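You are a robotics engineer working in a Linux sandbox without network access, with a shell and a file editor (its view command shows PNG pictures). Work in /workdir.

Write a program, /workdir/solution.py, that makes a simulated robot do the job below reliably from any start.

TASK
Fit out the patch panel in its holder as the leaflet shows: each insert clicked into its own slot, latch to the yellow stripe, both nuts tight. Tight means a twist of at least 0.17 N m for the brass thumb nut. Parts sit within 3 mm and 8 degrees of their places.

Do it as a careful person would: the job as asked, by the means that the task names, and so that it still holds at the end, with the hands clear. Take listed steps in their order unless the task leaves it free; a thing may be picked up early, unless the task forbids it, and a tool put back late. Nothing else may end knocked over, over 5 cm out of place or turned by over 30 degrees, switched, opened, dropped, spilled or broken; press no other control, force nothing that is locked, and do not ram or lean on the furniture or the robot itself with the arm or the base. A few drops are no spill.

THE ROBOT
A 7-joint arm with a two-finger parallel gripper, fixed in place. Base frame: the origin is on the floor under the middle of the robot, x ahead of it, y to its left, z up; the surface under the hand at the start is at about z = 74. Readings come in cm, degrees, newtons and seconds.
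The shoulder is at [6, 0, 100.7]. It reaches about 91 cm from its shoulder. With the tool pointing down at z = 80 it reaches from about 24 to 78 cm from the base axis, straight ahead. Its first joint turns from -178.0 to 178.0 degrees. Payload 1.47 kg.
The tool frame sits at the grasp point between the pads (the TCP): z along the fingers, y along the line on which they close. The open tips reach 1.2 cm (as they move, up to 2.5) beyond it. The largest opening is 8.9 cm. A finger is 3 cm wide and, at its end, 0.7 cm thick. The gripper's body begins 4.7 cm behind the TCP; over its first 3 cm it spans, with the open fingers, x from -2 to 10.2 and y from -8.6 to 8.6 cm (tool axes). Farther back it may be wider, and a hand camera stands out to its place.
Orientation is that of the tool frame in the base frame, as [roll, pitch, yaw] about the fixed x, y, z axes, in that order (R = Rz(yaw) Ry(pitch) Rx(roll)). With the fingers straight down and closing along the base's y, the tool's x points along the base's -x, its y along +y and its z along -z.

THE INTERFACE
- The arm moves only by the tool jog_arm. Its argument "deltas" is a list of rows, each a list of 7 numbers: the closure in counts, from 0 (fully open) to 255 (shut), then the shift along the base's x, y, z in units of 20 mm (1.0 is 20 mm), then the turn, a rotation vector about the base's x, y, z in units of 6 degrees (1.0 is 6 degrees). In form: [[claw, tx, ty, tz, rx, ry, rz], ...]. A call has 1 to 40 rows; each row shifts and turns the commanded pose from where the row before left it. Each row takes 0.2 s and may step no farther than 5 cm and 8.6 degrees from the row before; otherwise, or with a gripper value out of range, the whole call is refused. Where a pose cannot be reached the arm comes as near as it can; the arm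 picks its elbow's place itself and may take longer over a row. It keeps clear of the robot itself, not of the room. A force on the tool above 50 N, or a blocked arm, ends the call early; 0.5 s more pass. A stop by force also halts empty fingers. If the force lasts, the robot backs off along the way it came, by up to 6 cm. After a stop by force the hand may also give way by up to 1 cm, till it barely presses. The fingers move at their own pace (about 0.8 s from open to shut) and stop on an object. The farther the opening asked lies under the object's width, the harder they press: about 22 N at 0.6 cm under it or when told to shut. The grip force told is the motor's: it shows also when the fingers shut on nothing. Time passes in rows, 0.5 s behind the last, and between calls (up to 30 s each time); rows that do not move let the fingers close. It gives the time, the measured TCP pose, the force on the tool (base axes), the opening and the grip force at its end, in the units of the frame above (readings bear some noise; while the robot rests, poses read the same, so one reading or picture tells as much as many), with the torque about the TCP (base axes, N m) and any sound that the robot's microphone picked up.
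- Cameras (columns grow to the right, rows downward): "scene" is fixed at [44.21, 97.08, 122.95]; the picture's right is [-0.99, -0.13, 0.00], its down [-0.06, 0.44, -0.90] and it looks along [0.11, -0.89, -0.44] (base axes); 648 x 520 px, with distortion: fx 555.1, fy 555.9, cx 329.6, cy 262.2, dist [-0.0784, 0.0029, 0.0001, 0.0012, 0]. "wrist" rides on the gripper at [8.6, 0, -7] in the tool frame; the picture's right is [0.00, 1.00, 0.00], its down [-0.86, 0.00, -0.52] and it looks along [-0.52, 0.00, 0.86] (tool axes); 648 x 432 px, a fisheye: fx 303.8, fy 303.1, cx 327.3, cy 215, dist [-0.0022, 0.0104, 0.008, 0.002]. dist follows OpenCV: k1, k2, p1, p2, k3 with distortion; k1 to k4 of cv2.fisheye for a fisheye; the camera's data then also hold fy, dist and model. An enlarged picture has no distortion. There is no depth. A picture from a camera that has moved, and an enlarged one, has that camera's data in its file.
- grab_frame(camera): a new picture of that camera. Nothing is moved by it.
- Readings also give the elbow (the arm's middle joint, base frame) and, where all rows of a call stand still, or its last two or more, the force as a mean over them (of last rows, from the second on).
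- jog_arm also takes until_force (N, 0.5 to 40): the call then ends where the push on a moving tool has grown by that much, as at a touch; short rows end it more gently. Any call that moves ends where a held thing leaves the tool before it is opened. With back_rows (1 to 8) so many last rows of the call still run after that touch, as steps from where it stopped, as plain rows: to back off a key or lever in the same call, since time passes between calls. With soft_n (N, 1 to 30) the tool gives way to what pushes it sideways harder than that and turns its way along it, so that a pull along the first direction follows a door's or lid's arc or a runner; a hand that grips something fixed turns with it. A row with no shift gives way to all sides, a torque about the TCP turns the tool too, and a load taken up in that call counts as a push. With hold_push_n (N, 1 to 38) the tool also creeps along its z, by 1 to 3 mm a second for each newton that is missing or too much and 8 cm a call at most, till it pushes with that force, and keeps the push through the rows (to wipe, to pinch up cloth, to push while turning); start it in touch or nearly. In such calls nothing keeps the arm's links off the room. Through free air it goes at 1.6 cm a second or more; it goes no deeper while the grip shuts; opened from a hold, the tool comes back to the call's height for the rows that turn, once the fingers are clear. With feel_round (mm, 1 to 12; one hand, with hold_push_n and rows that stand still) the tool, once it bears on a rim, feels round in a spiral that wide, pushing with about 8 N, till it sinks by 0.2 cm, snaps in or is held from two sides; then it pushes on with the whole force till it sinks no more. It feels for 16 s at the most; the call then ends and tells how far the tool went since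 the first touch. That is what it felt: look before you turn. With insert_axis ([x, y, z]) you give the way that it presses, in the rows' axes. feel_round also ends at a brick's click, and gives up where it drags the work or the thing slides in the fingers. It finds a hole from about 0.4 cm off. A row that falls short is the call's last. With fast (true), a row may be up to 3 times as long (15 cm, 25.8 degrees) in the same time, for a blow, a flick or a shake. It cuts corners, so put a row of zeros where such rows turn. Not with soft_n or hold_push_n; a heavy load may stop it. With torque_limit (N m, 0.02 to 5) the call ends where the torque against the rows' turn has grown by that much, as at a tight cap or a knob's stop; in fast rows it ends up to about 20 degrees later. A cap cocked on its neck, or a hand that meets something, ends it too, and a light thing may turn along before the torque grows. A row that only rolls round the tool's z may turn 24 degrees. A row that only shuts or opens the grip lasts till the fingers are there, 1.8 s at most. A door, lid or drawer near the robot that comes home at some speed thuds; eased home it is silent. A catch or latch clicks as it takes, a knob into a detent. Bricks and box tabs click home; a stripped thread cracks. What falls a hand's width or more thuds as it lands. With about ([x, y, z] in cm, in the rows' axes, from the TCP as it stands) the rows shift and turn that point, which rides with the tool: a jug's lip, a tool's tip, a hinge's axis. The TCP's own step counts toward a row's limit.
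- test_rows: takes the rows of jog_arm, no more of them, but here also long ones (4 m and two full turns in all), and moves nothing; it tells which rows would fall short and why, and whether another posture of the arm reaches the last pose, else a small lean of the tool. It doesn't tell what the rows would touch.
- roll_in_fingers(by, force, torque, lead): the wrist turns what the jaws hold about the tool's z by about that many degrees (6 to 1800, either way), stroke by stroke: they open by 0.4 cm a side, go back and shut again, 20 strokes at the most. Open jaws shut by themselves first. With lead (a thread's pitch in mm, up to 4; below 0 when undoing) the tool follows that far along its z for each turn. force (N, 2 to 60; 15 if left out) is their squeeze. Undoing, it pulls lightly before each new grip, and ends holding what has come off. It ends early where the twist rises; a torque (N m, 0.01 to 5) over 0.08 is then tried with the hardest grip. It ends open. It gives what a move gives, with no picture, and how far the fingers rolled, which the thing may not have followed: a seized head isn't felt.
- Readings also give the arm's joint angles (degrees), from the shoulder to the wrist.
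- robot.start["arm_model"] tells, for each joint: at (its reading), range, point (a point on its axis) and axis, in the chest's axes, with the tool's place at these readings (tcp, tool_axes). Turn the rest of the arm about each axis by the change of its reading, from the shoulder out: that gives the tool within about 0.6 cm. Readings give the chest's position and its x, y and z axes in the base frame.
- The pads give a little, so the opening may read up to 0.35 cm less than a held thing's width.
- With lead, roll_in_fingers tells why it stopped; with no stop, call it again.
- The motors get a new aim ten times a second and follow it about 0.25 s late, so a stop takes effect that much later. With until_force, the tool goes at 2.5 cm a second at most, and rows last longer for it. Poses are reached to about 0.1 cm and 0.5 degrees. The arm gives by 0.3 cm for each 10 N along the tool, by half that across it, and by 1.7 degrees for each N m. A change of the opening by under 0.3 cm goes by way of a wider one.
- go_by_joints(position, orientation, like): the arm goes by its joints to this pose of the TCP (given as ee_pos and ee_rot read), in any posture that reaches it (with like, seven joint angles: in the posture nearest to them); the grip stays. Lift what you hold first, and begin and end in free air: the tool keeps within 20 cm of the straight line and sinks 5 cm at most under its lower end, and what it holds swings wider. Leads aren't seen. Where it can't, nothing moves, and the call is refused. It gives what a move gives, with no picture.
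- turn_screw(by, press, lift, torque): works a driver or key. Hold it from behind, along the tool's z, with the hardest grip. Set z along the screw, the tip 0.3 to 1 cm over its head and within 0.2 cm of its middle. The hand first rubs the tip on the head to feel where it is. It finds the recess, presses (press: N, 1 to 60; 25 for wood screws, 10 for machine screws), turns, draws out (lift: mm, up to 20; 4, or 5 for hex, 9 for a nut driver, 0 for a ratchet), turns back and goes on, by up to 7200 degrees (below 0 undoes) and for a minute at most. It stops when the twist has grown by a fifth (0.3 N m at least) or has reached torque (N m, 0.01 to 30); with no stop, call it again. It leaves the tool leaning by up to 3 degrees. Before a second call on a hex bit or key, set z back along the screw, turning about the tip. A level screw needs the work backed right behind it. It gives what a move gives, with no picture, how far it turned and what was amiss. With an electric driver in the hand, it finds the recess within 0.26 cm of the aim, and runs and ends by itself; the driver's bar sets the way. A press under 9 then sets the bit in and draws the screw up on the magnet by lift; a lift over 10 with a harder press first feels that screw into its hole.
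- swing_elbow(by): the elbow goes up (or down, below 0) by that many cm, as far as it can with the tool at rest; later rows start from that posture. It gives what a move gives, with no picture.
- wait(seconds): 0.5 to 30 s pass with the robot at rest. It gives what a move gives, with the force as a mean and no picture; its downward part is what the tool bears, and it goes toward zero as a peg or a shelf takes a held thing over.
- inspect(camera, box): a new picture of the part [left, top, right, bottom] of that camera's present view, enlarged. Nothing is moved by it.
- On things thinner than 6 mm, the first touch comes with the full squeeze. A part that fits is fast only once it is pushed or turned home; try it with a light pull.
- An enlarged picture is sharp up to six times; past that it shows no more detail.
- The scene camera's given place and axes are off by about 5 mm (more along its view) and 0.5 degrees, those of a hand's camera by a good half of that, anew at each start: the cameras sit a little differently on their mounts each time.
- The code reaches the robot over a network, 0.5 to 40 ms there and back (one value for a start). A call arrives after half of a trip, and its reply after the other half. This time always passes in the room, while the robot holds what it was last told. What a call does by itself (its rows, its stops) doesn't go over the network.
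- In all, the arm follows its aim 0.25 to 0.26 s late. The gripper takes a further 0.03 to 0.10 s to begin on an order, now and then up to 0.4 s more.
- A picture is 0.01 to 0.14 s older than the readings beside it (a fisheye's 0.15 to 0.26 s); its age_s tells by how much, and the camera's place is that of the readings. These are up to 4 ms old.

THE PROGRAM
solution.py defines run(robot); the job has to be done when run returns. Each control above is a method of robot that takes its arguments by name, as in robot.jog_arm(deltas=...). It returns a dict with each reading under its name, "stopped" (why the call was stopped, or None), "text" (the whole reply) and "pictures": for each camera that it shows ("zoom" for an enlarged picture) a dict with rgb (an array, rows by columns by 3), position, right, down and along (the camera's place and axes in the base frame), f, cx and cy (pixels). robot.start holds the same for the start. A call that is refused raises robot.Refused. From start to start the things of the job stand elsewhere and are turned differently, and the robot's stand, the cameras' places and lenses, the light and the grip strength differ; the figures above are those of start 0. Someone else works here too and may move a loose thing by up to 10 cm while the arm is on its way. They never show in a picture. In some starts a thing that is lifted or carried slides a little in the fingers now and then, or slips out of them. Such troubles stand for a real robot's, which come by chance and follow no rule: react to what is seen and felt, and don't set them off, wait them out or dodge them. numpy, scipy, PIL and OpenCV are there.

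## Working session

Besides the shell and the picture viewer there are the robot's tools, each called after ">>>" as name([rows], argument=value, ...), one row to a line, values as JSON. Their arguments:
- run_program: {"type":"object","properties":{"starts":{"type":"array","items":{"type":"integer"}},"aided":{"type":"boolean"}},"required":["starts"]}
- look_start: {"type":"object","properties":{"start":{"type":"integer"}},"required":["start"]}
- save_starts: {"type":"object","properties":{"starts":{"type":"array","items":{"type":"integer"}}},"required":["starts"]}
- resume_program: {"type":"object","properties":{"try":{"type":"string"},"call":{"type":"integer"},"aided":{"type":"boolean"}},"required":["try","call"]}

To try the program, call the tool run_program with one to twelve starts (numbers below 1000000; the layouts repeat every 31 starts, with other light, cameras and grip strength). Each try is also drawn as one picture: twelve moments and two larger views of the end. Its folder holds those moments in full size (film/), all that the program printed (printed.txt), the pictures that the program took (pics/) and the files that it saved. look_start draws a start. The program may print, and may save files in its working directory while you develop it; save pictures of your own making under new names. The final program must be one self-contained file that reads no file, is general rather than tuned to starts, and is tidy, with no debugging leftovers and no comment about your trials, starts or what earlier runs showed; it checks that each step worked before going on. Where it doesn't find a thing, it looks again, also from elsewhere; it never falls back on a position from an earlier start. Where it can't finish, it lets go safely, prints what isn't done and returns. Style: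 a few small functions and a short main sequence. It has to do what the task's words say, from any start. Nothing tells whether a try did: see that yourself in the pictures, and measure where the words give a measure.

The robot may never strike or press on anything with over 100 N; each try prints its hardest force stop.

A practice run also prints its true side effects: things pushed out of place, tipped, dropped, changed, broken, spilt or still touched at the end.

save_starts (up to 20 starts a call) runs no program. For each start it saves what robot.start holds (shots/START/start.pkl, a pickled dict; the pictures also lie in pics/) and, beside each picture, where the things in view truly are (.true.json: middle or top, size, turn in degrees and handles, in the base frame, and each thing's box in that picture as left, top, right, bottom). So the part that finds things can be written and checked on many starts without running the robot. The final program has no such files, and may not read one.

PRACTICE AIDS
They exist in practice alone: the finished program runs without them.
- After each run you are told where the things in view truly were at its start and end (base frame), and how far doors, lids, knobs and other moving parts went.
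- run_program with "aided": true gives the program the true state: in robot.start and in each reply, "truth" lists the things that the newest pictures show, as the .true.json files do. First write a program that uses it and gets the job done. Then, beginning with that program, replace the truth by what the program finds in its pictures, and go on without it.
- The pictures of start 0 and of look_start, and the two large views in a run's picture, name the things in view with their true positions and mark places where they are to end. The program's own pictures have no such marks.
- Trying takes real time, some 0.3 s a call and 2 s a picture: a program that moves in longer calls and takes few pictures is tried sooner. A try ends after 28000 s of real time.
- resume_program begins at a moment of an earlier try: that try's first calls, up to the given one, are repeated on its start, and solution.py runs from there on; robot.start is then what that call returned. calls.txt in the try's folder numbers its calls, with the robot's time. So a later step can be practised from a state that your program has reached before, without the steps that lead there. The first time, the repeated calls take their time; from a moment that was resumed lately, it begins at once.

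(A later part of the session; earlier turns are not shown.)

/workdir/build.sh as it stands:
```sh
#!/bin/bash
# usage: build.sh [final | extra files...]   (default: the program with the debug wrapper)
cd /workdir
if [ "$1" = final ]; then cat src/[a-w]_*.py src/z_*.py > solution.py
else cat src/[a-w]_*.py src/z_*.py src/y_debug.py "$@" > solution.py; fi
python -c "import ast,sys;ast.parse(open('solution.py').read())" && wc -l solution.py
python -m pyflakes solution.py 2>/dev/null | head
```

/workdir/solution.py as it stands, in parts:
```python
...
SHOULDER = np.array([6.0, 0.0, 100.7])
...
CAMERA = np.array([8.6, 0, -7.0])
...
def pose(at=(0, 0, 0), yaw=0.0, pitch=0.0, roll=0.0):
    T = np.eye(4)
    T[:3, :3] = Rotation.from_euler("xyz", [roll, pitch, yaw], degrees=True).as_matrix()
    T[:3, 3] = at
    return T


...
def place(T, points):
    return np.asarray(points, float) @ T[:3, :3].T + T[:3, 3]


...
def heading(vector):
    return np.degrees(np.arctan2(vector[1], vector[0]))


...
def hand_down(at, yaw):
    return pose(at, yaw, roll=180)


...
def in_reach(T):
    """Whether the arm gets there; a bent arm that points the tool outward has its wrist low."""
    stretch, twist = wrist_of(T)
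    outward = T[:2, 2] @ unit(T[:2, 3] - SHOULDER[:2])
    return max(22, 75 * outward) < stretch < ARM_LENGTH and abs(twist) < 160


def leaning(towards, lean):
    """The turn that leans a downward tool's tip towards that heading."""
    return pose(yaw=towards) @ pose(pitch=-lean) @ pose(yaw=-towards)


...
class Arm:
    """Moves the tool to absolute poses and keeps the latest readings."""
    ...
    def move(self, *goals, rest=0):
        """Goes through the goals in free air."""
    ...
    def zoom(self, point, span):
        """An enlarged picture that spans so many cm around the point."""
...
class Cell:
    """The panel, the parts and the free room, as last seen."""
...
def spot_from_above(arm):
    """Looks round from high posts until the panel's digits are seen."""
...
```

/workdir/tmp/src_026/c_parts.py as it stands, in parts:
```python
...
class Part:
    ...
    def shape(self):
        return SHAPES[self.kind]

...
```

```bash
cd /workdir; cat src/x_data.py; cat tmp/x_drop3.py; cat tmp/lg.sh; cat tmp/common.py
```

```text
CAMERA = np.array([8.6, 0, -7.0])
HAND = np.array([(x, y, z) for x in (-2, 2) for y in (-5.2, 5.2) for z in (2.5,)] + [(x, y, z) for x in (-2, 2) for y in (-8.6, 8.6) for z in (-4.7,)]
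                + [(10.2, y, z) for y in (-2.5, 2.5) for z in (-4.7, -10)])
import time, pickle
def run(robot):
    t0=time.time()
    arm = Arm(robot)
    def s(t): r=arm.reply; (t,r['time_s'],round(time.time()-t0),r['ee_pos'],r['ee_rot'],r['joint angles'],np.round(wrist_of(arm.tool),1))
    under = arm.tool[:3, 3] * (1, 1, 0) + (0, 0, TABLE_ABOUT + PANEL_HEIGHT)
    panel, score = spot_panel(arm.lens, under + 15 * unit((under - SHOULDER) * (1, 1, 0)), 60)
    ('spot', np.round(panel[:3, 3], 1), heading(panel[:3, 0]), score)
    T = viewpoint(panel[:3, 3], 34, panel)
    arm.raise_elbow(T); s('elbow'); arm.follow([], rest=4); s('rest')
    view = arm.zoom(panel[:3, 3], 36)
    panel, score = spot_panel(view, panel[:3, 3], 20)
    ('spot', np.round(panel[:3, 3], 1), heading(panel[:3, 0]), score)
    views = [view]
    for u, d, turn, lean, slant, span in ((-5, 19, 40, 0, 30, 14), (-5, 22, 100, 25, 25, 14), (0, 24, 180, 25, 30, 24), (5, 22, -100, 25, 25, 14), (5, 19, -80, 0, 30, 14), (0, 30, -30, 0, 20, 24)):
        p = place(panel, (u, 0, 0))
        arm.move(viewpoint(p, d, panel, turn, lean, slant), rest=4); s('cal')
        views.append(arm.zoom(p, span))
    arm.mount, panel = calibrate(views, panel)
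    print('mount', np.round(arm.mount[:3, 3], 3), np.round(turn_of(arm.mount), 3), np.round(panel[:3, 3], 3), heading(panel[:3, 0]), [len(panel_marks(v, panel, .1)) for v in views])
    tiles=[]
    for u, v in ((-24, 3), (-24, -21), (0, -21), (0, 3), (24, 3), (24, -21)):
        p = place(panel, (u, v, -PANEL_HEIGHT))
        arm.move(viewpoint(p, 38, panel, turn=-30, slant=20), rest=4); s('tile')
        tiles.append(arm.zoom(p, 31))
    p = place(panel, (0, 21, 11))
    arm.move(viewpoint(p, 38, panel, turn=-25, lean=30, slant=25), rest=4); s('leaflet')
    leaf=arm.zoom(place(panel, (-9, 20, 9)), 26)
    pickle.dump(dict(mount=arm.mount, panel=panel, views=[v.data for v in views], tiles=[v.data for v in tiles], leaf=leaf.data), open('data.pkl', 'wb'))
    arm.grip(0); arm.follow([], rest=5); print('grip', arm.reply['gripper_force'])

# ---- practice only: let a carried part go, then shut the empty fingers, so that the recovery runs
_rng=np.random.default_rng()
_follow=Arm.follow
def _dropping(self,path,rest=0,**o):
    c=_G.get('cell'); path=list(path)
    if c and c.held and _G.get('drop') and not o and len(path)>3:
        _G['drop']=False
        full=path+[path[-1]]*rest
        k=int(_rng.integers(2,len(full))) if _rng.random()<.5 else int(_rng.integers(max(len(path)-6,2),len(full)))
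        k=min(k,36); full=(full+[full[-1]]*3)[:k+3]; rows=[]
        for i,T in enumerate(full):
            rows.append([claw_for(self.width+1.6) if i>=k-1 else self.claw,*(T[:3,3]-self.aim[:3,3])/2,*turn_of(T@inverse(self.aim))/6]); self.aim=T
        self.read(self.robot.jog_arm(deltas=np.array(rows).tolist()))
        if self.reply['stopped']: self.aim=self.tool
        _note('DROPPED',c.held.name,'row',k,'of',len(path))
        _follow(self,[],rest=5)
        _note('STILL HELD',self.width)
    return _follow(self,path,rest,**o)
Arm.follow=_dropping
_wrap('persist',None,lambda c,name,*a:_G.update(drop=_rng.random()<_ODDS[name.split()[-1]]))
_ODDS={'jack':.3,'blank':.7,'spacer':.5,'bar':.9,'nut':1}
STEPS=STEPS[:2]+STEPS[6:]
_take=take
def take(cell,part,grasps,obstacles):
    if not grasps[0].fits and _rng.random()<.3: return False
    return _take(cell,part,grasps,obstacles)
_ODDS={'jack':.5,'blank':.6,'spacer':.5,'bar':.8,'nut':.6}
#!/bin/bash
# lg.sh run start from to
grep -E "STEP|TROUBLE|DROPPED|FREE FIT| EX |TOOK|set down|tight|NEWS|DRAGGED|FELT|STILL" data/r$1/s$2_log.txt | awk -v a=${3:-0} -v b=${4:-99999} '$1>=a && $1<=b' | sed 's/ 4 views//; s/  */ /g' | cut -c1-130
import sys,glob,pickle,json,time; sys.path.insert(0,'/workdir')
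exec(''.join(open(f).read() for f in sorted(glob.glob('/workdir/src/[a-w]_*.py'))))
TR=pickle.load(open('/workdir/tmp/truth.pkl','rb'))
def survey(s): return pickle.load(open(f'/workdir/data/survey_{s}.pkl','rb'))
STARTS=sorted(int(f.split('_')[-1][:-4]) for f in glob.glob('/workdir/data/survey_*.pkl'))
```

```bash
cd /workdir; cat > tmp/x_leaf.py <<'E'

def run(robot):
    arm = Arm(robot)
    cell = Cell(arm, spot_from_above(arm))
    p = place(cell.panel, (0, 21, 11))
    outward = heading(p - SHOULDER)
    for d, lean in ((38, 30), (42, 35), (46, 40)):
        T = leaning(outward, lean) @ hand_down((0, 0, 0), outward + 180 - 25)
        T[:3, 3] = p - place(T, CAMERA + place(pose(pitch=-25), (0, 0, d)))
        if in_reach(T): break
    arm.move(T, rest=5)
    v = arm.zoom(place(cell.panel, (0, 21, 10)), 44)
    cv2.imwrite('leaf.png', np.uint8(v.rgb)[..., ::-1])
    v = arm.zoom(place(cell.panel, (-9, 20, 9)), 26)
    cv2.imwrite('leaf2.png', np.uint8(v.rgb)[..., ::-1])
E
cat src/[a-w]_*.py src/z_*.py tmp/x_leaf.py > solution.py; wc -l solution.py
```

```text
1674 solution.py
```

>>> run_program(starts=[0,3,5,7,9,10,11,14,15])

```text
start 0: the program ran to its end; ended at 20 s after 7 calls; force stops 0; side effects: none; picture: runs/027_start0/film.png
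truly, at the start (base frame, cm): cable bar middle [54.6, 26.7, 74.5], turned -87.0 degrees; long spacer middle [47.8, 20.0, 75.8], turned -70.0 degrees; long spacer middle [51.9, -4.2, 75.8], turned 163.0 degrees; blue keystone jack middle [49.9, -0.3, 75.6], turned 156.0 degrees; yellow keystone jack middle [69.9, 44.3, 75.6], turned 150.0 degrees; blank insert middle [69.9, 30.5, 75.2], turned -165.0 degrees; red keystone jack middle [47.5, 24.0, 75.6], turned -62.0 degrees; green keystone jack middle [59.1, 5.3, 75.6], turned -117.0 degrees; white keystone jack middle [37.5, 11.7, 75.6], turned -146.0 degrees; blank insert middle [48.0, 15.0, 75.2], turned 69.0 degrees; orange keystone jack middle [39.1, 37.1, 75.6], turned 160.0 degrees; brass thumb nut middle [51.4, 45.5, 74.7], turned -92.0 degrees; brass thumb nut middle [70.9, 1.7, 74.7], turned 163.0 degrees; orange patch lead middle [54.5, -22.3, 74.3]; first orange patch plug middle [64.1, -17.7, 74.5], turned -90.0 degrees; second orange patch plug middle [64.1, -26.9, 74.5], turned -90.0 degrees
truly, at the end (base frame, cm): cable bar middle [54.6, 26.7, 74.5], turned -87.0 degrees; long spacer middle [47.8, 20.0, 75.8], turned -70.0 degrees; long spacer middle [51.9, -4.2, 75.8], turned 163.0 degrees; blue keystone jack middle [49.9, -0.3, 75.6], turned 156.0 degrees; yellow keystone jack middle [69.9, 44.3, 75.6], turned 150.0 degrees; blank insert middle [69.9, 30.5, 75.2], turned -165.0 degrees; red keystone jack middle [47.5, 24.0, 75.6], turned -62.0 degrees; green keystone jack middle [59.1, 5.3, 75.6], turned -117.0 degrees; white keystone jack middle [37.5, 11.7, 75.6], turned -146.0 degrees; blank insert middle [48.0, 15.0, 75.2], turned 69.0 degrees; orange keystone jack middle [39.1, 37.1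, 75.6], turned 160.0 degrees; brass thumb nut middle [51.4, 45.5, 74.7], turned -92.0 degrees; brass thumb nut middle [70.9, 1.7, 74.7], turned 163.0 degrees; patch panel middle [62.5, 21.0, 78.6], turned -90.0 degrees; patch panel leaflet middle [87.1, 26.9, 87.3], turned -97.0 degrees

start 3: the program ran to its end; ended at 25 s after 7 calls; force stops 0; side effects: none; picture: runs/027_start3/film.png
truly, at the start (base frame, cm): cable bar middle [60.8, 16.8, 74.5], turned -88.0 degrees; long spacer middle [74.0, 23.1, 75.8], turned 161.0 degrees; long spacer middle [63.0, -10.1, 75.8], turned -79.0 degrees; blue keystone jack middle [48.1, 5.5, 75.6], turned 148.0 degrees; yellow keystone jack middle [56.2, 19.5, 75.6], turned 55.0 degrees; blank insert middle [78.2, -19.9, 75.2], turned -24.0 degrees; red keystone jack middle [53.6, 38.6, 75.6], turned -106.0 degrees; green keystone jack middle [41.9, 2.6, 75.6], turned -81.0 degrees; white keystone jack middle [72.0, 6.7, 75.6], turned -14.0 degrees; blank insert middle [73.6, 11.6, 75.2], turned 113.0 degrees; orange keystone jack middle [53.0, 13.8, 75.6], turned -156.0 degrees; brass thumb nut middle [53.6, 30.7, 74.7], turned -42.0 degrees; brass thumb nut middle [62.3, -17.3, 74.7], turned -150.0 degrees; patch panel middle [67.5, 11.0, 78.6], turned -90.0 degrees; orange patch lead middle [59.5, -32.3, 74.3]; first orange patch plug middle [69.1, -27.7, 74.5], turned -90.0 degrees
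truly, at the end (base frame, cm): cable bar middle [60.8, 16.8, 74.5], turned -88.0 degrees; long spacer middle [74.0, 23.1, 75.8], turned 161.0 degrees; long spacer middle [63.0, -10.1, 75.8], turned -79.0 degrees; blue keystone jack middle [48.1, 5.5, 75.6], turned 148.0 degrees; yellow keystone jack middle [56.2, 19.5, 75.6], turned 55.0 degrees; blank insert middle [78.2, -19.9, 75.2], turned -24.0 degrees; red keystone jack middle [53.6, 38.6, 75.6], turned -106.0 degrees; green keystone jack middle [41.9, 2.6, 75.6], turned -81.0 degrees; white keystone jack middle [72.0, 6.7, 75.6], turned -14.0 degrees; blank insert middle [73.6, 11.6, 75.2], turned 113.0 degrees; orange keystone jack middle [53.0, 13.8, 75.6], turned -156.0 degrees; brass thumb nut middle [53.6, 30.7, 74.7], turned -42.0 degrees; brass thumb nut middle [62.3, -17.3, 74.7], turned -150.0 degrees; patch panel middle [67.5, 11.0, 78.6], turned -90.0 degrees; patch panel leaflet middle [90.8, 8.8, 87.3], turned -77.0 degrees

start 5: the program ran to its end; ended at 24 s after 7 calls; force stops 0; side effects: none; picture: runs/027_start5/film.png
truly, at the start (base frame, cm): cable bar middle [57.2, 14.0, 74.5], turned -90.0 degrees; long spacer middle [51.9, 24.6, 75.8], turned 96.0 degrees; long spacer middle [61.6, 11.1, 75.8], turned -104.0 degrees; blue keystone jack middle [69.1, -6.3, 75.6], turned -16.0 degrees; yellow keystone jack middle [75.4, 22.7, 75.6], turned 4.0 degrees; blank insert middle [60.7, 31.6, 75.2], turned 18.0 degrees; red keystone jack middle [60.6, -1.0, 75.6], turned 13.0 degrees; green keystone jack middle [75.0, -5.5, 75.6], turned -58.0 degrees; white keystone jack middle [72.5, -0.8, 75.6], turned -72.0 degrees; blank insert middle [55.7, 33.1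, 75.2], turned 111.0 degrees; orange keystone jack middle [44.7, 12.9, 75.6], turned 143.0 degrees; brass thumb nut middle [65.3, 38.2, 74.7], turned 63.0 degrees; brass thumb nut middle [64.6, -5.9, 74.7], turned 113.0 degrees; patch panel middle [67.5, 16.0, 78.6], turned -90.0 degrees
truly, at the end (base frame, cm): cable bar middle [57.2, 14.0, 74.5], turned -90.0 degrees; long spacer middle [51.9, 24.6, 75.8], turned 96.0 degrees; long spacer middle [61.6, 11.1, 75.8], turned -104.0 degrees; blue keystone jack middle [69.1, -6.3, 75.6], turned -16.0 degrees; yellow keystone jack middle [75.4, 22.7, 75.6], turned 4.0 degrees; blank insert middle [60.7, 31.6, 75.2], turned 18.0 degrees; red keystone jack middle [60.6, -1.0, 75.6], turned 13.0 degrees; green keystone jack middle [75.0, -5.5, 75.6], turned -58.0 degrees; white keystone jack middle [72.5, -0.8, 75.6], turned -72.0 degrees; blank insert middle [55.7, 33.1, 75.2], turned 111.0 degrees; orange keystone jack middle [44.7, 12.9, 75.6], turned 143.0 degrees; brass thumb nut middle [65.3, 38.2, 74.7], turned 63.0 degrees; brass thumb nut middle [64.6, -5.9, 74.7], turned 113.0 degrees; patch panel middle [67.5, 16.0, 78.6], turned -90.0 degrees; patch panel leaflet middle [88.8, 16.0, 87.3], turned -90.0 degrees

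start 7: the program ran to its end; ended at 23 s after 7 calls; force stops 0; side effects: none; picture: runs/027_start7/film.png
truly, at the start (base frame, cm): cable bar middle [50.7, 61.3, 74.5], turned -2.0 degrees; long spacer middle [49.9, 40.6, 75.8], turned 111.0 degrees; long spacer middle [55.1, 3.7, 75.8], turned 67.0 degrees; blue keystone jack middle [46.6, 23.7, 75.6], turned -126.0 degrees; yellow keystone jack middle [51.8, 51.0, 75.6], turned -93.0 degrees; blank insert middle [51.3, 9.7, 75.2], turned 85.0 degrees; red keystone jack middle [40.5, 28.8, 75.6], turned 167.0 degrees; green keystone jack middle [69.7, 5.4, 75.6], turned 78.0 degrees; white keystone jack middle [63.4, 1.3, 75.6], turned 41.0 degrees; blank insert middle [47.7, 35.2, 75.2], turned 104.0 degrees; orange keystone jack middle [43.6, 52.6, 75.6], turned -150.0 degrees; brass thumb nut middle [55.1, 28.2, 74.7], turned -66.0 degrees; brass thumb nut middle [62.3, 11.2, 74.7], turned 82.0 degrees; orange patch lead middle [54.5, -12.3, 74.3]; patch panel middle [62.5, 31.0, 78.6], turned -90.0 degrees; first orange patch plug middle [64.1, -7.7, 74.5], turned -90.0 degrees
truly, at the end (base frame, cm): cable bar middle [50.7, 61.3, 74.5], turned -2.0 degrees; long spacer middle [49.9, 40.6, 75.8], turned 111.0 degrees; long spacer middle [55.1, 3.7, 75.8], turned 67.0 degrees; blue keystone jack middle [46.6, 23.7, 75.6], turned -126.0 degrees; yellow keystone jack middle [51.8, 51.0, 75.6], turned -93.0 degrees; blank insert middle [51.3, 9.7, 75.2], turned 85.0 degrees; red keystone jack middle [40.5, 28.8, 75.6], turned 167.0 degrees; green keystone jack middle [69.7, 5.4, 75.6], turned 78.0 degrees; white keystone jack middle [63.4, 1.3, 75.6], turned 41.0 degrees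; blank insert middle [47.7, 35.2, 75.2], turned 104.0 degrees; orange keystone jack middle [43.6, 52.6, 75.6], turned -150.0 degrees; brass thumb nut middle [55.1, 28.2, 74.7], turned -66.0 degrees; brass thumb nut middle [62.3, 11.2, 74.7], turned 82.0 degrees; patch panel middle [62.5, 31.0, 78.6], turned -90.0 degrees; patch panel leaflet middle [86.5, 29.7, 87.3], turned -95.0 degrees

start 9: the program ran to its end; ended at 19 s after 7 calls; force stops 0; side effects: none; picture: runs/027_start9/film.png
truly, at the start (base frame, cm): cable bar middle [53.2, 22.4, 74.5], turned 112.0 degrees; long spacer middle [51.2, 5.5, 75.8], turned -49.0 degrees; long spacer middle [42.2, 1.3, 75.8], turned 44.0 degrees; blue keystone jack middle [64.5, -2.8, 75.6], turned 24.0 degrees; yellow keystone jack middle [43.0, 7.7, 75.6], turned 155.0 degrees; blank insert middle [69.6, 19.6, 75.2], turned 127.0 degrees; red keystone jack middle [56.2, 38.8, 75.6], turned 110.0 degrees; green keystone jack middle [57.0, 3.6, 75.6], turned 142.0 degrees; white keystone jack middle [67.5, 28.5, 75.6], turned 69.0 degrees; blank insert middle [43.2, 39.5, 75.2], turned -142.0 degrees; orange keystone jack middle [69.2, 44.5, 75.6], turned -4.0 degrees; brass thumb nut middle [76.7, 39.5, 74.7], turned -72.0 degrees; brass thumb nut middle [72.0, 12.4, 74.7], turned -77.0 degrees; orange patch lead middle [54.5, -27.3, 74.3]; first orange patch plug middle [64.1, -22.7, 74.5], turned -90.0 degrees; second orange patch plug middle [64.1, -31.9, 74.5], turned -90.0 degrees
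truly, at the end (base frame, cm): cable bar middle [53.2, 22.4, 74.5], turned 112.0 degrees; long spacer middle [51.2, 5.5, 75.8], turned -49.0 degrees; long spacer middle [42.2, 1.3, 75.8], turned 44.0 degrees; blue keystone jack middle [64.5, -2.8, 75.6], turned 24.0 degrees; yellow keystone jack middle [43.0, 7.7, 75.6], turned 155.0 degrees; blank insert middle [69.6, 19.6, 75.2], turned 127.0 degrees; red keystone jack middle [56.2, 38.8, 75.6], turned 110.0 degrees; green keystone jack middle [57.0, 3.6, 75.6], turned 142.0 degrees; white keystone jack middle [67.5, 28.5, 75.6], turned 69.0 degrees; blank insert middle [43.2, 39.5, 75.2], turned -142.0 degrees; orange keystone jack middle [69.2, 44.5, 75.6], turned -4.0 degrees; brass thumb nut middle [76.7, 39.5, 74.7], turned -72.0 degrees; brass thumb nut middle [72.0, 12.4, 74.7], turned -77.0 degrees; patch panel middle [62.5, 16.0, 78.6], turned -90.0 degrees; patch panel leaflet middle [86.6, 9.6, 87.3], turned -85.0 degrees

start 10: the program ran to its end; ended at 20 s after 7 calls; force stops 0; side effects: none; picture: runs/027_start10/film.png
truly, at the start (base frame, cm): cable bar middle [53.7, 8.3, 74.5], turned -86.0 degrees; long spacer middle [40.1, 14.9, 75.8], turned 1.0 degrees; long spacer middle [58.0, 0.6, 75.8], turned -17.0 degrees; blue keystone jack middle [66.8, -21.9, 75.6], turned -58.0 degrees; yellow keystone jack middle [69.7, 22.2, 75.6], turned 14.0 degrees; blank insert middle [71.3, -23.0, 75.2], turned 118.0 degrees; red keystone jack middle [37.0, 10.7, 75.6], turned 14.0 degrees; green keystone jack middle [44.9, 1.0, 75.6], turned -36.0 degrees; white keystone jack middle [60.2, -6.5, 75.6], turned 102.0 degrees; blank insert middle [49.3, 17.3, 75.2],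 turned 107.0 degrees; orange keystone jack middle [57.5, 34.9, 75.6], turned 136.0 degrees; brass thumb nut middle [44.4, 6.3, 74.7], turned 38.0 degrees; brass thumb nut middle [63.0, -15.7, 74.7], turned 59.0 degrees; orange patch lead middle [54.5, -32.3, 74.3]; second orange patch plug middle [64.1, -36.9, 74.5], turned -90.0 degrees; first orange patch plug middle [64.1, -27.7, 74.5], turned -90.0 degrees
truly, at the end (base frame, cm): cable bar middle [53.7, 8.3, 74.5], turned -86.0 degrees; long spacer middle [40.1, 14.9, 75.8], turned 1.0 degrees; long spacer middle [58.0, 0.6, 75.8], turned -17.0 degrees; blue keystone jack middle [66.8, -21.9, 75.6], turned -58.0 degrees; yellow keystone jack middle [69.7, 22.2, 75.6], turned 14.0 degrees; blank insert middle [71.3, -23.0, 75.2], turned 118.0 degrees; red keystone jack middle [37.0, 10.7, 75.6], turned 14.0 degrees; green keystone jack middle [44.9, 1.0, 75.6], turned -36.0 degrees; white keystone jack middle [60.2, -6.5, 75.6], turned 102.0 degrees; blank insert middle [49.3, 17.3, 75.2], turned 107.0 degrees; orange keystone jack middle [57.5, 34.9, 75.6], turned 136.0 degrees; brass thumb nut middle [44.4, 6.3, 74.7], turned 38.0 degrees; brass thumb nut middle [63.0, -15.7, 74.7], turned 59.0 degrees; patch panel middle [62.5, 11.0, 78.6], turned -90.0 degrees; patch panel leaflet middle [85.9, 0.6, 87.3], turned -87.0 degrees

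start 11: the program ran to its end; ended at 23 s after 7 calls; force stops 0; side effects: none; picture: runs/027_start11/film.png
truly, at the start (base frame, cm): cable bar middle [58.4, -3.5, 74.5], turned -20.0 degrees; long spacer middle [60.6, 28.7, 75.8], turned 154.0 degrees; long spacer middle [62.4, 9.4, 75.8], turned 177.0 degrees; blue keystone jack middle [58.2, 19.9, 75.6], turned 39.0 degrees; yellow keystone jack middle [47.1, 17.5, 75.6], turned -102.0 degrees; blank insert middle [71.0, -12.7, 75.2], turned 111.0 degrees; red keystone jack middle [57.4, 41.4, 75.6], turned 101.0 degrees; green keystone jack middle [76.8, 14.6, 75.6], turned -177.0 degrees; white keystone jack middle [73.1, -1.6, 75.6], turned -29.0 degrees; blank insert middle [55.0, 47.0, 75.2], turned -168.0 degrees; orange keystone jack middle [59.3, 34.5, 75.6], turned 146.0 degrees; brass thumb nut middle [67.9, 42.5, 74.7], turned -22.0 degrees; brass thumb nut middle [72.9, 6.2, 74.7], turned -18.0 degrees; orange patch lead middle [59.5, -22.3, 74.3]; patch panel middle [67.5, 21.0, 78.6], turned -90.0 degrees
truly, at the end (base frame, cm): cable bar middle [58.4, -3.5, 74.5], turned -20.0 degrees; long spacer middle [60.6, 28.7, 75.8], turned 154.0 degrees; long spacer middle [62.4, 9.4, 75.8], turned 177.0 degrees; blue keystone jack middle [58.2, 19.9, 75.6], turned 39.0 degrees; yellow keystone jack middle [47.1, 17.5, 75.6], turned -102.0 degrees; blank insert middle [71.0, -12.7, 75.2], turned 111.0 degrees; red keystone jack middle [57.4, 41.4, 75.6], turned 101.0 degrees; green keystone jack middle [76.8, 14.6, 75.6], turned -177.0 degrees; white keystone jack middle [73.1, -1.6, 75.6], turned -29.0 degrees; blank insert middle [55.0, 47.0, 75.2], turned -168.0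 degrees; orange keystone jack middle [59.3, 34.5, 75.6], turned 146.0 degrees; brass thumb nut middle [67.9, 42.5, 74.7], turned -22.0 degrees; brass thumb nut middle [72.9, 6.2, 74.7], turned -18.0 degrees; patch panel middle [67.5, 21.0, 78.6], turned -90.0 degrees; patch panel leaflet middle [92.6, 21.7, 87.3], turned -93.0 degrees

start 14: the program ran to its end; ended at 20 s after 7 calls; force stops 0; side effects: none; picture: runs/027_start14/film.png
truly, at the start (base frame, cm): cable bar middle [42.4, 28.5, 74.5], turned -72.0 degrees; long spacer middle [67.3, 36.2, 75.8], turned -49.0 degrees; long spacer middle [54.5, 12.0, 75.8], turned 39.0 degrees; blue keystone jack middle [49.8, 23.2, 75.6], turned 158.0 degrees; yellow keystone jack middle [56.4, 47.6, 75.6], turned -33.0 degrees; blank insert middle [61.7, -0.7, 75.2], turned 119.0 degrees; red keystone jack middle [54.3, 20.1, 75.6], turned 76.0 degrees; green keystone jack middle [56.2, 6.6, 75.6], turned -30.0 degrees; white keystone jack middle [68.7, 7.4, 75.6], turned -99.0 degrees; blank insert middle [52.8, 35.2, 75.2], turned 4.0 degrees; orange keystone jack middle [54.0, 27.5, 75.6], turned 130.0 degrees; brass thumb nut middle [66.7, 44.0, 74.7], turned -18.0 degrees; brass thumb nut middle [65.7, -7.3, 74.7], turned 141.0 degrees; orange patch lead middle [54.5, -17.3, 74.3]; first orange patch plug middle [64.1, -12.7, 74.5], turned -90.0 degrees; first orange patch plug latch middle [65.5, -12.7, 75.0], turned to -0.0 degrees (shut 0.0, open 8.0)
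truly, at the end (base frame, cm): cable bar middle [42.4, 28.5, 74.5], turned -72.0 degrees; long spacer middle [67.3, 36.2, 75.8], turned -49.0 degrees; long spacer middle [54.5, 12.0, 75.8], turned 39.0 degrees; blue keystone jack middle [49.8, 23.2, 75.6], turned 158.0 degrees; yellow keystone jack middle [56.4, 47.6, 75.6], turned -33.0 degrees; blank insert middle [61.7, -0.7, 75.2], turned 119.0 degrees; red keystone jack middle [54.3, 20.1, 75.6], turned 76.0 degrees; green keystone jack middle [56.2, 6.6, 75.6], turned -30.0 degrees; white keystone jack middle [68.7, 7.4, 75.6], turned -99.0 degrees; blank insert middle [52.8, 35.2, 75.2], turned 4.0 degrees; orange keystone jack middle [54.0, 27.5, 75.6], turned 130.0 degrees; brass thumb nut middle [66.7, 44.0, 74.7], turned -18.0 degrees; brass thumb nut middle [65.7, -7.3, 74.7], turned 141.0 degrees; patch panel middle [62.5, 26.0, 78.6], turned -90.0 degrees; patch panel leaflet middle [85.2, 23.1, 87.3], turned -100.0 degrees
truly, parts that move: first orange patch plug latch turns from 0 (shut) to 8 (open) degrees: -0 at the start, -0 to -0 on the way, -0 at the end

start 15: the program ran to its end; ended at 23 s after 7 calls; force stops 0; side effects: none; picture: runs/027_start15/film.png
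truly, at the start (base frame, cm): cable bar middle [53.5, 17.3, 74.5], turned -90.0 degrees; long spacer middle [63.3, 33.5, 75.8], turned -108.0 degrees; long spacer middle [74.0, -13.0, 75.8], turned 57.0 degrees; blue keystone jack middle [45.0, 18.5, 75.6], turned 81.0 degrees; yellow keystone jack middle [48.8, 11.1, 75.6], turned -79.0 degrees; blank insert middle [68.5, -0.2, 75.2], turned -127.0 degrees; red keystone jack middle [55.7, -2.6, 75.6], turned -179.0 degrees; green keystone jack middle [36.6, -3.7, 75.6], turned 135.0 degrees; white keystone jack middle [41.3, 8.7, 75.6], turned -18.0 degrees; blank insert middle [60.4, 44.9, 75.2], turned 55.0 degrees; orange keystone jack middle [57.4, 16.2, 75.6], turned 60.0 degrees; brass thumb nut middle [71.9, 34.7, 74.7], turned -29.0 degrees; brass thumb nut middle [50.8, -16.2, 74.7], turned 140.0 degrees; patch panel middle [62.5, 16.0, 78.6], turned -90.0 degrees
truly, at the end (base frame, cm): cable bar middle [53.5, 17.3, 74.5], turned -90.0 degrees; long spacer middle [63.3, 33.5, 75.8], turned -108.0 degrees; long spacer middle [74.0, -13.0, 75.8], turned 57.0 degrees; blue keystone jack middle [45.0, 18.5, 75.6], turned 81.0 degrees; yellow keystone jack middle [48.8, 11.1, 75.6], turned -79.0 degrees; blank insert middle [68.5, -0.2, 75.2], turned -127.0 degrees; red keystone jack middle [55.7, -2.6, 75.6], turned -179.0 degrees; green keystone jack middle [36.6, -3.7, 75.6], turned 135.0 degrees; white keystone jack middle [41.3, 8.7, 75.6], turned -18.0 degrees; blank insert middle [60.4, 44.9, 75.2], turned 55.0 degrees; orange keystone jack middle [57.4, 16.2, 75.6], turned 60.0 degrees; brass thumb nut middle [71.9, 34.7, 74.7], turned -29.0 degrees; brass thumb nut middle [50.8, -16.2,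 74.7], turned 140.0 degrees; patch panel middle [62.5, 16.0, 78.6], turned -90.0 degrees; patch panel leaflet middle [88.3, 15.6, 87.3], turned -98.0 degrees
```

>>> run_program(starts=[16,18,19,20,21,22,24,28,30])

```text
start 16: the program ran to its end; ended at 25 s after 7 calls; force stops 0; side effects: none; picture: runs/028_start16/film.png
truly, at the start (base frame, cm): cable bar middle [45.1, 21.8, 74.5], turned 0.0 degrees; long spacer middle [60.3, 30.0, 75.8], turned 6.0 degrees; long spacer middle [61.4, 2.0, 75.8], turned -76.0 degrees; blue keystone jack middle [68.8, -16.5, 75.6], turned -177.0 degrees; yellow keystone jack middle [61.2, 25.8, 75.6], turned -102.0 degrees; blank insert middle [73.6, -10.9, 75.2], turned -31.0 degrees; red keystone jack middle [65.7, 35.9, 75.6], turned -103.0 degrees; green keystone jack middle [55.1, 14.0, 75.6], turned 59.0 degrees; white keystone jack middle [52.5, 6.3, 75.6], turned 89.0 degrees; blank insert middle [74.5, 21.0, 75.2], turned 98.0 degrees; orange keystone jack middle [53.8, 29.4, 75.6], turned 173.0 degrees; brass thumb nut middle [59.7, 14.8, 74.7], turned 146.0 degrees; brass thumb nut middle [44.5, -7.2, 74.7], turned 1.0 degrees; patch panel middle [67.5, 11.0, 78.6], turned -90.0 degrees
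truly, at the end (base frame, cm): cable bar middle [45.1, 21.8, 74.5], turned 0.0 degrees; long spacer middle [60.3, 30.0, 75.8], turned 6.0 degrees; long spacer middle [61.4, 2.0, 75.8], turned -76.0 degrees; blue keystone jack middle [68.8, -16.5, 75.6], turned -177.0 degrees; yellow keystone jack middle [61.2, 25.8, 75.6], turned -102.0 degrees; blank insert middle [73.6, -10.9, 75.2], turned -31.0 degrees; red keystone jack middle [65.7, 35.9, 75.6], turned -103.0 degrees; green keystone jack middle [55.1, 14.0, 75.6], turned 59.0 degrees; white keystone jack middle [52.5, 6.3, 75.6], turned 89.0 degrees; blank insert middle [74.5, 21.0, 75.2], turned 98.0 degrees; orange keystone jack middle [53.8, 29.4, 75.6], turned 173.0 degrees; brass thumb nut middle [59.7, 14.8, 74.7], turned 146.0 degrees; brass thumb nut middle [44.5, -7.2, 74.7], turned 1.0 degrees; patch panel middle [67.5, 11.0, 78.6], turned -90.0 degrees; patch panel leaflet middle [88.9, -0.4, 87.3], turned -93.0 degrees

start 18: the program ran to its end; ended at 25 s after 7 calls; force stops 0; side effects: none; picture: runs/028_start18/film.png
truly, at the start (base frame, cm): cable bar middle [58.1, 1.6, 74.5], turned 178.0 degrees; long spacer middle [72.8, 42.5, 75.8], turned 59.0 degrees; long spacer middle [75.9, -1.8, 75.8], turned -22.0 degrees; blue keystone jack middle [71.3, -4.2, 75.6], turned 153.0 degrees; yellow keystone jack middle [50.0, 24.6, 75.6], turned -12.0 degrees; blank insert middle [41.8, 5.3, 75.2], turned 145.0 degrees; red keystone jack middle [40.6, 38.6, 75.6], turned 151.0 degrees; green keystone jack middle [59.0, 25.9, 75.6], turned 110.0 degrees; white keystone jack middle [75.4, 16.5, 75.6], turned 120.0 degrees; blank insert middle [39.2, 27.7, 75.2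], turned -131.0 degrees; orange keystone jack middle [56.6, 41.8, 75.6], turned -133.0 degrees; brass thumb nut middle [74.5, 29.2, 74.7], turned 140.0 degrees; brass thumb nut middle [56.4, 13.9, 74.7], turned 90.0 degrees; patch panel middle [67.5, 21.0, 78.6], turned -90.0 degrees
truly, at the end (base frame, cm): cable bar middle [58.1, 1.6, 74.5], turned 178.0 degrees; long spacer middle [72.8, 42.5, 75.8], turned 59.0 degrees; long spacer middle [75.9, -1.8, 75.8], turned -22.0 degrees; blue keystone jack middle [71.3, -4.2, 75.6], turned 153.0 degrees; yellow keystone jack middle [50.0, 24.6, 75.6], turned -12.0 degrees; blank insert middle [41.8, 5.3, 75.2], turned 145.0 degrees; red keystone jack middle [40.6, 38.6, 75.6], turned 151.0 degrees; green keystone jack middle [59.0, 25.9, 75.6], turned 110.0 degrees; white keystone jack middle [75.4, 16.5, 75.6], turned 120.0 degrees; blank insert middle [39.2, 27.7, 75.2], turned -131.0 degrees; orange keystone jack middle [56.6, 41.8, 75.6], turned -133.0 degrees; brass thumb nut middle [74.5, 29.2, 74.7], turned 140.0 degrees; brass thumb nut middle [56.4, 13.9, 74.7], turned 90.0 degrees; patch panel middle [67.5, 21.0, 78.6], turned -90.0 degrees; patch panel leaflet middle [92.6, 23.8, 87.3], turned -94.0 degrees

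start 19: the program ran to its end; ended at 25 s after 7 calls; force stops 0; side effects: none; picture: runs/028_start19/film.png
truly, at the start (base frame, cm): cable bar middle [53.7, 23.9, 74.5], turned -81.0 degrees; long spacer middle [44.2, 35.2, 75.8], turned 163.0 degrees; long spacer middle [55.1, 7.8, 75.8], turned -95.0 degrees; blue keystone jack middle [56.5, -2.6, 75.6], turned 134.0 degrees; yellow keystone jack middle [51.0, 40.0, 75.6], turned 35.0 degrees; blank insert middle [69.0, 20.9, 75.2], turned 34.0 degrees; red keystone jack middle [44.1, 31.0, 75.6], turned 150.0 degrees; green keystone jack middle [70.3, 26.3, 75.6], turned -154.0 degrees; white keystone jack middle [43.5, -0.9, 75.6], turned 136.0 degrees; blank insert middle [57.7, 43.7, 75.2], turned 41.0 degrees; orange keystone jack middle [46.8, 15.7, 75.6], turned -91.0 degrees; brass thumb nut middle [66.1, 41.9, 74.7], turned -167.0 degrees; brass thumb nut middle [35.1, 11.9, 74.7], turned 119.0 degrees; red t-shirt middle [46.9, 73.0, 77.3]
truly, at the end (base frame, cm): cable bar middle [53.7, 23.9, 74.5], turned -81.0 degrees; long spacer middle [44.2, 35.2, 75.8], turned 163.0 degrees; long spacer middle [55.1, 7.8, 75.8], turned -95.0 degrees; blue keystone jack middle [56.5, -2.6, 75.6], turned 134.0 degrees; yellow keystone jack middle [51.0, 40.0, 75.6], turned 35.0 degrees; blank insert middle [69.0, 20.9, 75.2], turned 34.0 degrees; red keystone jack middle [44.1, 31.0, 75.6], turned 150.0 degrees; green keystone jack middle [70.3, 26.3, 75.6], turned -154.0 degrees; white keystone jack middle [43.5, -0.9, 75.6], turned 136.0 degrees; blank insert middle [57.7, 43.7, 75.2], turned 41.0 degrees; orange keystone jack middle [46.8, 15.7, 75.6], turned -91.0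 degrees; brass thumb nut middle [66.1, 41.9, 74.7], turned -167.0 degrees; brass thumb nut middle [35.1, 11.9, 74.7], turned 119.0 degrees; patch panel middle [62.5, 21.0, 78.6], turned -90.0 degrees; patch panel leaflet middle [85.1, 24.6, 87.3], turned -86.0 degrees

start 20: the program ran to its end; ended at 25 s after 7 calls; force stops 0; side effects: none; picture: runs/028_start20/film.png
truly, at the start (base frame, cm): cable bar middle [60.9, 20.8, 74.5], turned -89.0 degrees; long spacer middle [75.0, 14.9, 75.8], turned 81.0 degrees; long spacer middle [57.0, 11.9, 75.8], turned 65.0 degrees; blue keystone jack middle [49.6, 5.3, 75.6], turned -123.0 degrees; yellow keystone jack middle [67.8, 31.9, 75.6], turned 163.0 degrees; blank insert middle [75.7, 8.3, 75.2], turned -59.0 degrees; red keystone jack middle [74.4, 37.0, 75.6], turned -96.0 degrees; green keystone jack middle [57.5, -13.1, 75.6], turned 119.0 degrees; white keystone jack middle [54.0, 1.4, 75.6], turned 83.0 degrees; blank insert middle [55.8, 29.5, 75.2], turned -110.0 degrees; orange keystone jack middle [75.1, -2.7, 75.6], turned 70.0 degrees; brass thumb nut middle [56.7, 41.1, 74.7], turned 163.0 degrees; brass thumb nut middle [65.6, -17.7, 74.7], turned -8.0 degrees; patch panel middle [67.5, 16.0, 78.6], turned -90.0 degrees
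truly, at the end (base frame, cm): cable bar middle [60.9, 20.8, 74.5], turned -89.0 degrees; long spacer middle [75.0, 14.9, 75.8], turned 81.0 degrees; long spacer middle [57.0, 11.9, 75.8], turned 65.0 degrees; blue keystone jack middle [49.6, 5.3, 75.6], turned -123.0 degrees; yellow keystone jack middle [67.8, 31.9, 75.6], turned 163.0 degrees; blank insert middle [75.7, 8.3, 75.2], turned -59.0 degrees; red keystone jack middle [74.4, 37.0, 75.6], turned -96.0 degrees; green keystone jack middle [57.5, -13.1, 75.6], turned 119.0 degrees; white keystone jack middle [54.0, 1.4, 75.6], turned 83.0 degrees; blank insert middle [55.8, 29.5, 75.2], turned -110.0 degrees; orange keystone jack middle [75.1, -2.7, 75.6], turned 70.0 degrees; brass thumb nut middle [56.7, 41.1, 74.7], turned 163.0 degrees; brass thumb nut middle [65.6, -17.7, 74.7], turned -8.0 degrees; patch panel middle [67.5, 16.0, 78.6], turned -90.0 degrees; patch panel leaflet middle [91.3, 13.9, 87.3], turned -96.0 degrees

start 21: the program ran to its end; ended at 25 s after 7 calls; force stops 0; side effects: none; picture: runs/028_start21/film.png
truly, at the start (base frame, cm): cable bar middle [68.8, 21.2, 74.5], turned -90.0 degrees; long spacer middle [54.5, 43.8, 75.8], turned 132.0 degrees; long spacer middle [46.0, 33.0, 75.8], turned 112.0 degrees; blue keystone jack middle [47.0, 16.5, 75.6], turned 62.0 degrees; yellow keystone jack middle [53.6, 28.4, 75.6], turned 149.0 degrees; blank insert middle [54.1, -0.5, 75.2], turned -120.0 degrees; red keystone jack middle [64.6, 42.1, 75.6], turned -22.0 degrees; green keystone jack middle [76.3, 3.0, 75.6], turned 158.0 degrees; white keystone jack middle [57.0, 4.0, 75.6], turned -33.0 degrees; blank insert middle [44.8, 28.1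, 75.2], turned 160.0 degrees; orange keystone jack middle [61.9, 47.7, 75.6], turned 51.0 degrees; brass thumb nut middle [69.8, 41.2, 74.7], turned -54.0 degrees; brass thumb nut middle [80.9, 3.2, 74.7], turned -37.0 degrees; orange patch lead middle [54.5, -17.3, 74.3]; first orange patch plug middle [64.1, -12.7, 74.5], turned -90.0 degrees; second orange patch plug middle [64.1, -21.9, 74.5], turned -90.0 degrees
truly, at the end (base frame, cm): cable bar middle [68.8, 21.2, 74.5], turned -90.0 degrees; long spacer middle [54.5, 43.8, 75.8], turned 132.0 degrees; long spacer middle [46.0, 33.0, 75.8], turned 112.0 degrees; blue keystone jack middle [47.0, 16.5, 75.6], turned 62.0 degrees; yellow keystone jack middle [53.6, 28.4, 75.6], turned 149.0 degrees; blank insert middle [54.1, -0.5, 75.2], turned -120.0 degrees; red keystone jack middle [64.6, 42.1, 75.6], turned -22.0 degrees; green keystone jack middle [76.3, 3.0, 75.6], turned 158.0 degrees; white keystone jack middle [57.0, 4.0, 75.6], turned -33.0 degrees; blank insert middle [44.8, 28.1, 75.2], turned 160.0 degrees; orange keystone jack middle [61.9, 47.7, 75.6], turned 51.0 degrees; brass thumb nut middle [69.8, 41.2, 74.7], turned -54.0 degrees; brass thumb nut middle [80.9, 3.2, 74.7], turned -37.0 degrees; patch panel middle [62.5, 26.0, 78.6], turned -90.0 degrees; patch panel leaflet middle [87.2, 28.5, 87.3], turned -83.0 degrees

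start 22: the program ran to its end; ended at 25 s after 7 calls; force stops 0; side effects: none; picture: runs/028_start22/film.png
truly, at the start (base frame, cm): cable bar middle [39.6, -4.5, 74.5], turned 71.0 degrees; long spacer middle [73.0, 34.9, 75.8], turned 166.0 degrees; long spacer middle [55.4, 8.9, 75.8], turned 73.0 degrees; blue keystone jack middle [70.9, -9.2, 75.6], turned -31.0 degrees; yellow keystone jack middle [56.2, 33.0, 75.6], turned 16.0 degrees; blank insert middle [45.8, 14.6, 75.2], turned -52.0 degrees; red keystone jack middle [69.0, 26.1, 75.6], turned -21.0 degrees; green keystone jack middle [53.0, -8.1, 75.6], turned 25.0 degrees; white keystone jack middle [58.6, -8.5, 75.6], turned 28.0 degrees; blank insert middle [51.5, 30.3, 75.2], turned -149.0 degrees; orange keystone jack middle [42.2, 19.5, 75.6], turned 65.0 degrees; brass thumb nut middle [61.5, 34.0, 74.7], turned 100.0 degrees; brass thumb nut middle [59.1, -14.3, 74.7], turned 13.0 degrees; patch panel middle [62.5, 11.0, 78.6], turned -90.0 degrees
truly, at the end (base frame, cm): cable bar middle [39.6, -4.5, 74.5], turned 71.0 degrees; long spacer middle [73.0, 34.9, 75.8], turned 166.0 degrees; long spacer middle [55.4, 8.9, 75.8], turned 73.0 degrees; blue keystone jack middle [70.9, -9.2, 75.6], turned -31.0 degrees; yellow keystone jack middle [56.2, 33.0, 75.6], turned 16.0 degrees; blank insert middle [45.8, 14.6, 75.2], turned -52.0 degrees; red keystone jack middle [69.0, 26.1, 75.6], turned -21.0 degrees; green keystone jack middle [53.0, -8.1, 75.6], turned 25.0 degrees; white keystone jack middle [58.6, -8.5, 75.6], turned 28.0 degrees; blank insert middle [51.5, 30.3, 75.2], turned -149.0 degrees; orange keystone jack middle [42.2, 19.5, 75.6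], turned 65.0 degrees; brass thumb nut middle [61.5, 34.0, 74.7], turned 100.0 degrees; brass thumb nut middle [59.1, -14.3, 74.7], turned 13.0 degrees; patch panel middle [62.5, 11.0, 78.6], turned -90.0 degrees; patch panel leaflet middle [87.5, 13.0, 87.3], turned -97.0 degrees

start 24: the program ran to its end; ended at 24 s after 7 calls; force stops 0; side effects: none; picture: runs/028_start24/film.png
truly, at the start (base frame, cm): cable bar middle [37.9, 33.9, 74.5], turned -142.0 degrees; long spacer middle [63.2, 40.6, 75.8], turned 35.0 degrees; long spacer middle [56.0, 18.7, 75.8], turned -20.0 degrees; blue keystone jack middle [75.1, 0.3, 75.6], turned 71.0 degrees; yellow keystone jack middle [55.4, 10.3, 75.6], turned -54.0 degrees; blank insert middle [48.5, -7.6, 75.2], turned 6.0 degrees; red keystone jack middle [64.9, 48.6, 75.6], turned 91.0 degrees; green keystone jack middle [50.6, 20.9, 75.6], turned -129.0 degrees; white keystone jack middle [50.8, 1.9, 75.6], turned -86.0 degrees; blank insert middle [44.1, 20.0, 75.2], turned 99.0 degrees; orange keystone jack middle [71.7, 6.9, 75.6], turned -113.0 degrees; brass thumb nut middle [67.7, 40.8, 74.7], turned -67.0 degrees; brass thumb nut middle [66.4, 2.6, 74.7], turned 61.0 degrees
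truly, at the end (base frame, cm): cable bar middle [37.9, 33.9, 74.5], turned -142.0 degrees; long spacer middle [63.2, 40.6, 75.8], turned 35.0 degrees; long spacer middle [56.0, 18.7, 75.8], turned -20.0 degrees; blue keystone jack middle [75.1, 0.3, 75.6], turned 71.0 degrees; yellow keystone jack middle [55.4, 10.3, 75.6], turned -54.0 degrees; blank insert middle [48.5, -7.6, 75.2], turned 6.0 degrees; red keystone jack middle [64.9, 48.6, 75.6], turned 91.0 degrees; green keystone jack middle [50.6, 20.9, 75.6], turned -129.0 degrees; white keystone jack middle [50.8, 1.9, 75.6], turned -86.0 degrees; blank insert middle [44.1, 20.0, 75.2], turned 99.0 degrees; orange keystone jack middle [71.7, 6.9, 75.6], turned -113.0 degrees; brass thumb nut middle [67.7, 40.8, 74.7], turned -67.0 degrees; brass thumb nut middle [66.4, 2.6, 74.7], turned 61.0 degrees; patch panel middle [62.5, 21.0, 78.6], turned -90.0 degrees; patch panel leaflet middle [87.3, 26.2, 87.3], turned -84.0 degrees

start 28: the program ran to its end; ended at 25 s after 7 calls; force stops 0; side effects: none; picture: runs/028_start28/film.png
truly, at the start (base frame, cm): cable bar middle [47.8, 8.3, 74.5], turned -1.0 degrees; long spacer middle [54.8, 33.2, 75.8], turned -98.0 degrees; long spacer middle [53.6, -12.0, 75.8], turned -91.0 degrees; blue keystone jack middle [42.4, 2.7, 75.6], turned 76.0 degrees; yellow keystone jack middle [60.4, 13.0, 75.6], turned -89.0 degrees; blank insert middle [71.6, -23.5, 75.2], turned 112.0 degrees; red keystone jack middle [42.6, 20.5, 75.6], turned 156.0 degrees; green keystone jack middle [70.5, -9.6, 75.6], turned -128.0 degrees; white keystone jack middle [53.0, 15.0, 75.6], turned 134.0 degrees; blank insert middle [66.3, 29.1, 75.2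], turned 77.0 degrees; orange keystone jack middle [55.9, 25.4, 75.6], turned 13.0 degrees; brass thumb nut middle [50.2, 40.0, 74.7], turned -167.0 degrees; brass thumb nut middle [59.5, -6.7, 74.7], turned -150.0 degrees; patch panel middle [67.5, 11.0, 78.6], turned -90.0 degrees
truly, at the end (base frame, cm): cable bar middle [47.8, 8.3, 74.5], turned -1.0 degrees; long spacer middle [54.8, 33.2, 75.8], turned -98.0 degrees; long spacer middle [53.6, -12.0, 75.8], turned -91.0 degrees; blue keystone jack middle [42.4, 2.7, 75.6], turned 76.0 degrees; yellow keystone jack middle [60.4, 13.0, 75.6], turned -89.0 degrees; blank insert middle [71.6, -23.5, 75.2], turned 112.0 degrees; red keystone jack middle [42.6, 20.5, 75.6], turned 156.0 degrees; green keystone jack middle [70.5, -9.6, 75.6], turned -128.0 degrees; white keystone jack middle [53.0, 15.0, 75.6], turned 134.0 degrees; blank insert middle [66.3, 29.1, 75.2], turned 77.0 degrees; orange keystone jack middle [55.9, 25.4, 75.6], turned 13.0 degrees; brass thumb nut middle [50.2, 40.0, 74.7], turned -167.0 degrees; brass thumb nut middle [59.5, -6.7, 74.7], turned -150.0 degrees; patch panel leaflet middle [88.4, 13.1, 87.3], turned -81.0 degrees; patch panel middle [67.5, 11.0, 78.6], turned -90.0 degrees

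start 30: the program ran to its end; ended at 24 s after 7 calls; force stops 0; side effects: none; picture: runs/028_start30/film.png
truly, at the start (base frame, cm): cable bar middle [51.4, 18.3, 74.5], turned -89.0 degrees; long spacer middle [47.7, 24.8, 75.8], turned -39.0 degrees; long spacer middle [45.5, -0.8, 75.8], turned 120.0 degrees; blue keystone jack middle [48.0, 35.3, 75.6], turned -91.0 degrees; yellow keystone jack middle [43.6, 25.7, 75.6], turned 137.0 degrees; blank insert middle [64.7, -7.8, 75.2], turned -91.0 degrees; red keystone jack middle [64.5, 46.8, 75.6], turned 39.0 degrees; green keystone jack middle [55.9, 20.4, 75.6], turned -9.0 degrees; white keystone jack middle [47.3, 18.5, 75.6], turned 86.0 degrees; blank insert middle [70.8, 38.9, 75.2], turned 95.0 degrees; orange keystone jack middle [42.9, 38.3, 75.6], turned -100.0 degrees; brass thumb nut middle [47.7, 46.1, 74.7], turned 28.0 degrees; brass thumb nut middle [65.7, -2.8, 74.7], turned 66.0 degrees; patch panel middle [62.5, 21.0, 78.6], turned -90.0 degrees
truly, at the end (base frame, cm): cable bar middle [51.4, 18.3, 74.5], turned -89.0 degrees; long spacer middle [47.7, 24.8, 75.8], turned -39.0 degrees; long spacer middle [45.5, -0.8, 75.8], turned 120.0 degrees; blue keystone jack middle [48.0, 35.3, 75.6], turned -91.0 degrees; yellow keystone jack middle [43.6, 25.7, 75.6], turned 137.0 degrees; blank insert middle [64.7, -7.8, 75.2], turned -91.0 degrees; red keystone jack middle [64.5, 46.8, 75.6], turned 39.0 degrees; green keystone jack middle [55.9, 20.4, 75.6], turned -9.0 degrees; white keystone jack middle [47.3, 18.5, 75.6], turned 86.0 degrees; blank insert middle [70.8, 38.9, 75.2], turned 95.0 degrees; orange keystone jack middle [42.9, 38.3, 75.6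], turned -100.0 degrees; brass thumb nut middle [47.7, 46.1, 74.7], turned 28.0 degrees; brass thumb nut middle [65.7, -2.8, 74.7], turned 66.0 degrees; patch panel middle [62.5, 21.0, 78.6], turned -90.0 degrees; patch panel leaflet middle [87.9, 20.9, 87.3], turned -100.0 degrees
```

```bash
cd /workdir; ./build.sh final; python - <<'E'
import cv2,glob,numpy as np
fs=sorted(glob.glob('runs/02[78]_start*/leaf.png'))
ims=[]
for f in fs:
    im=cv2.imread(f); h,w=im.shape[:2]
    im=cv2.resize(im[int(.12*h):int(.88*h)],(520,395),interpolation=cv2.INTER_AREA); cv2.putText(im,f.split('/')[1][9:],(5,25),0,.8,(0,0,255),2); ims.append(im)
print(len(ims),h,w)
for k in range(2):
    cv2.imwrite(f'tmp/leaf{k}.png',np.vstack([np.hstack(ims[9*k+i:9*k+i+3]) for i in (0,3,6)]))
E
```

```text
1659 solution.py
18 648 648
```

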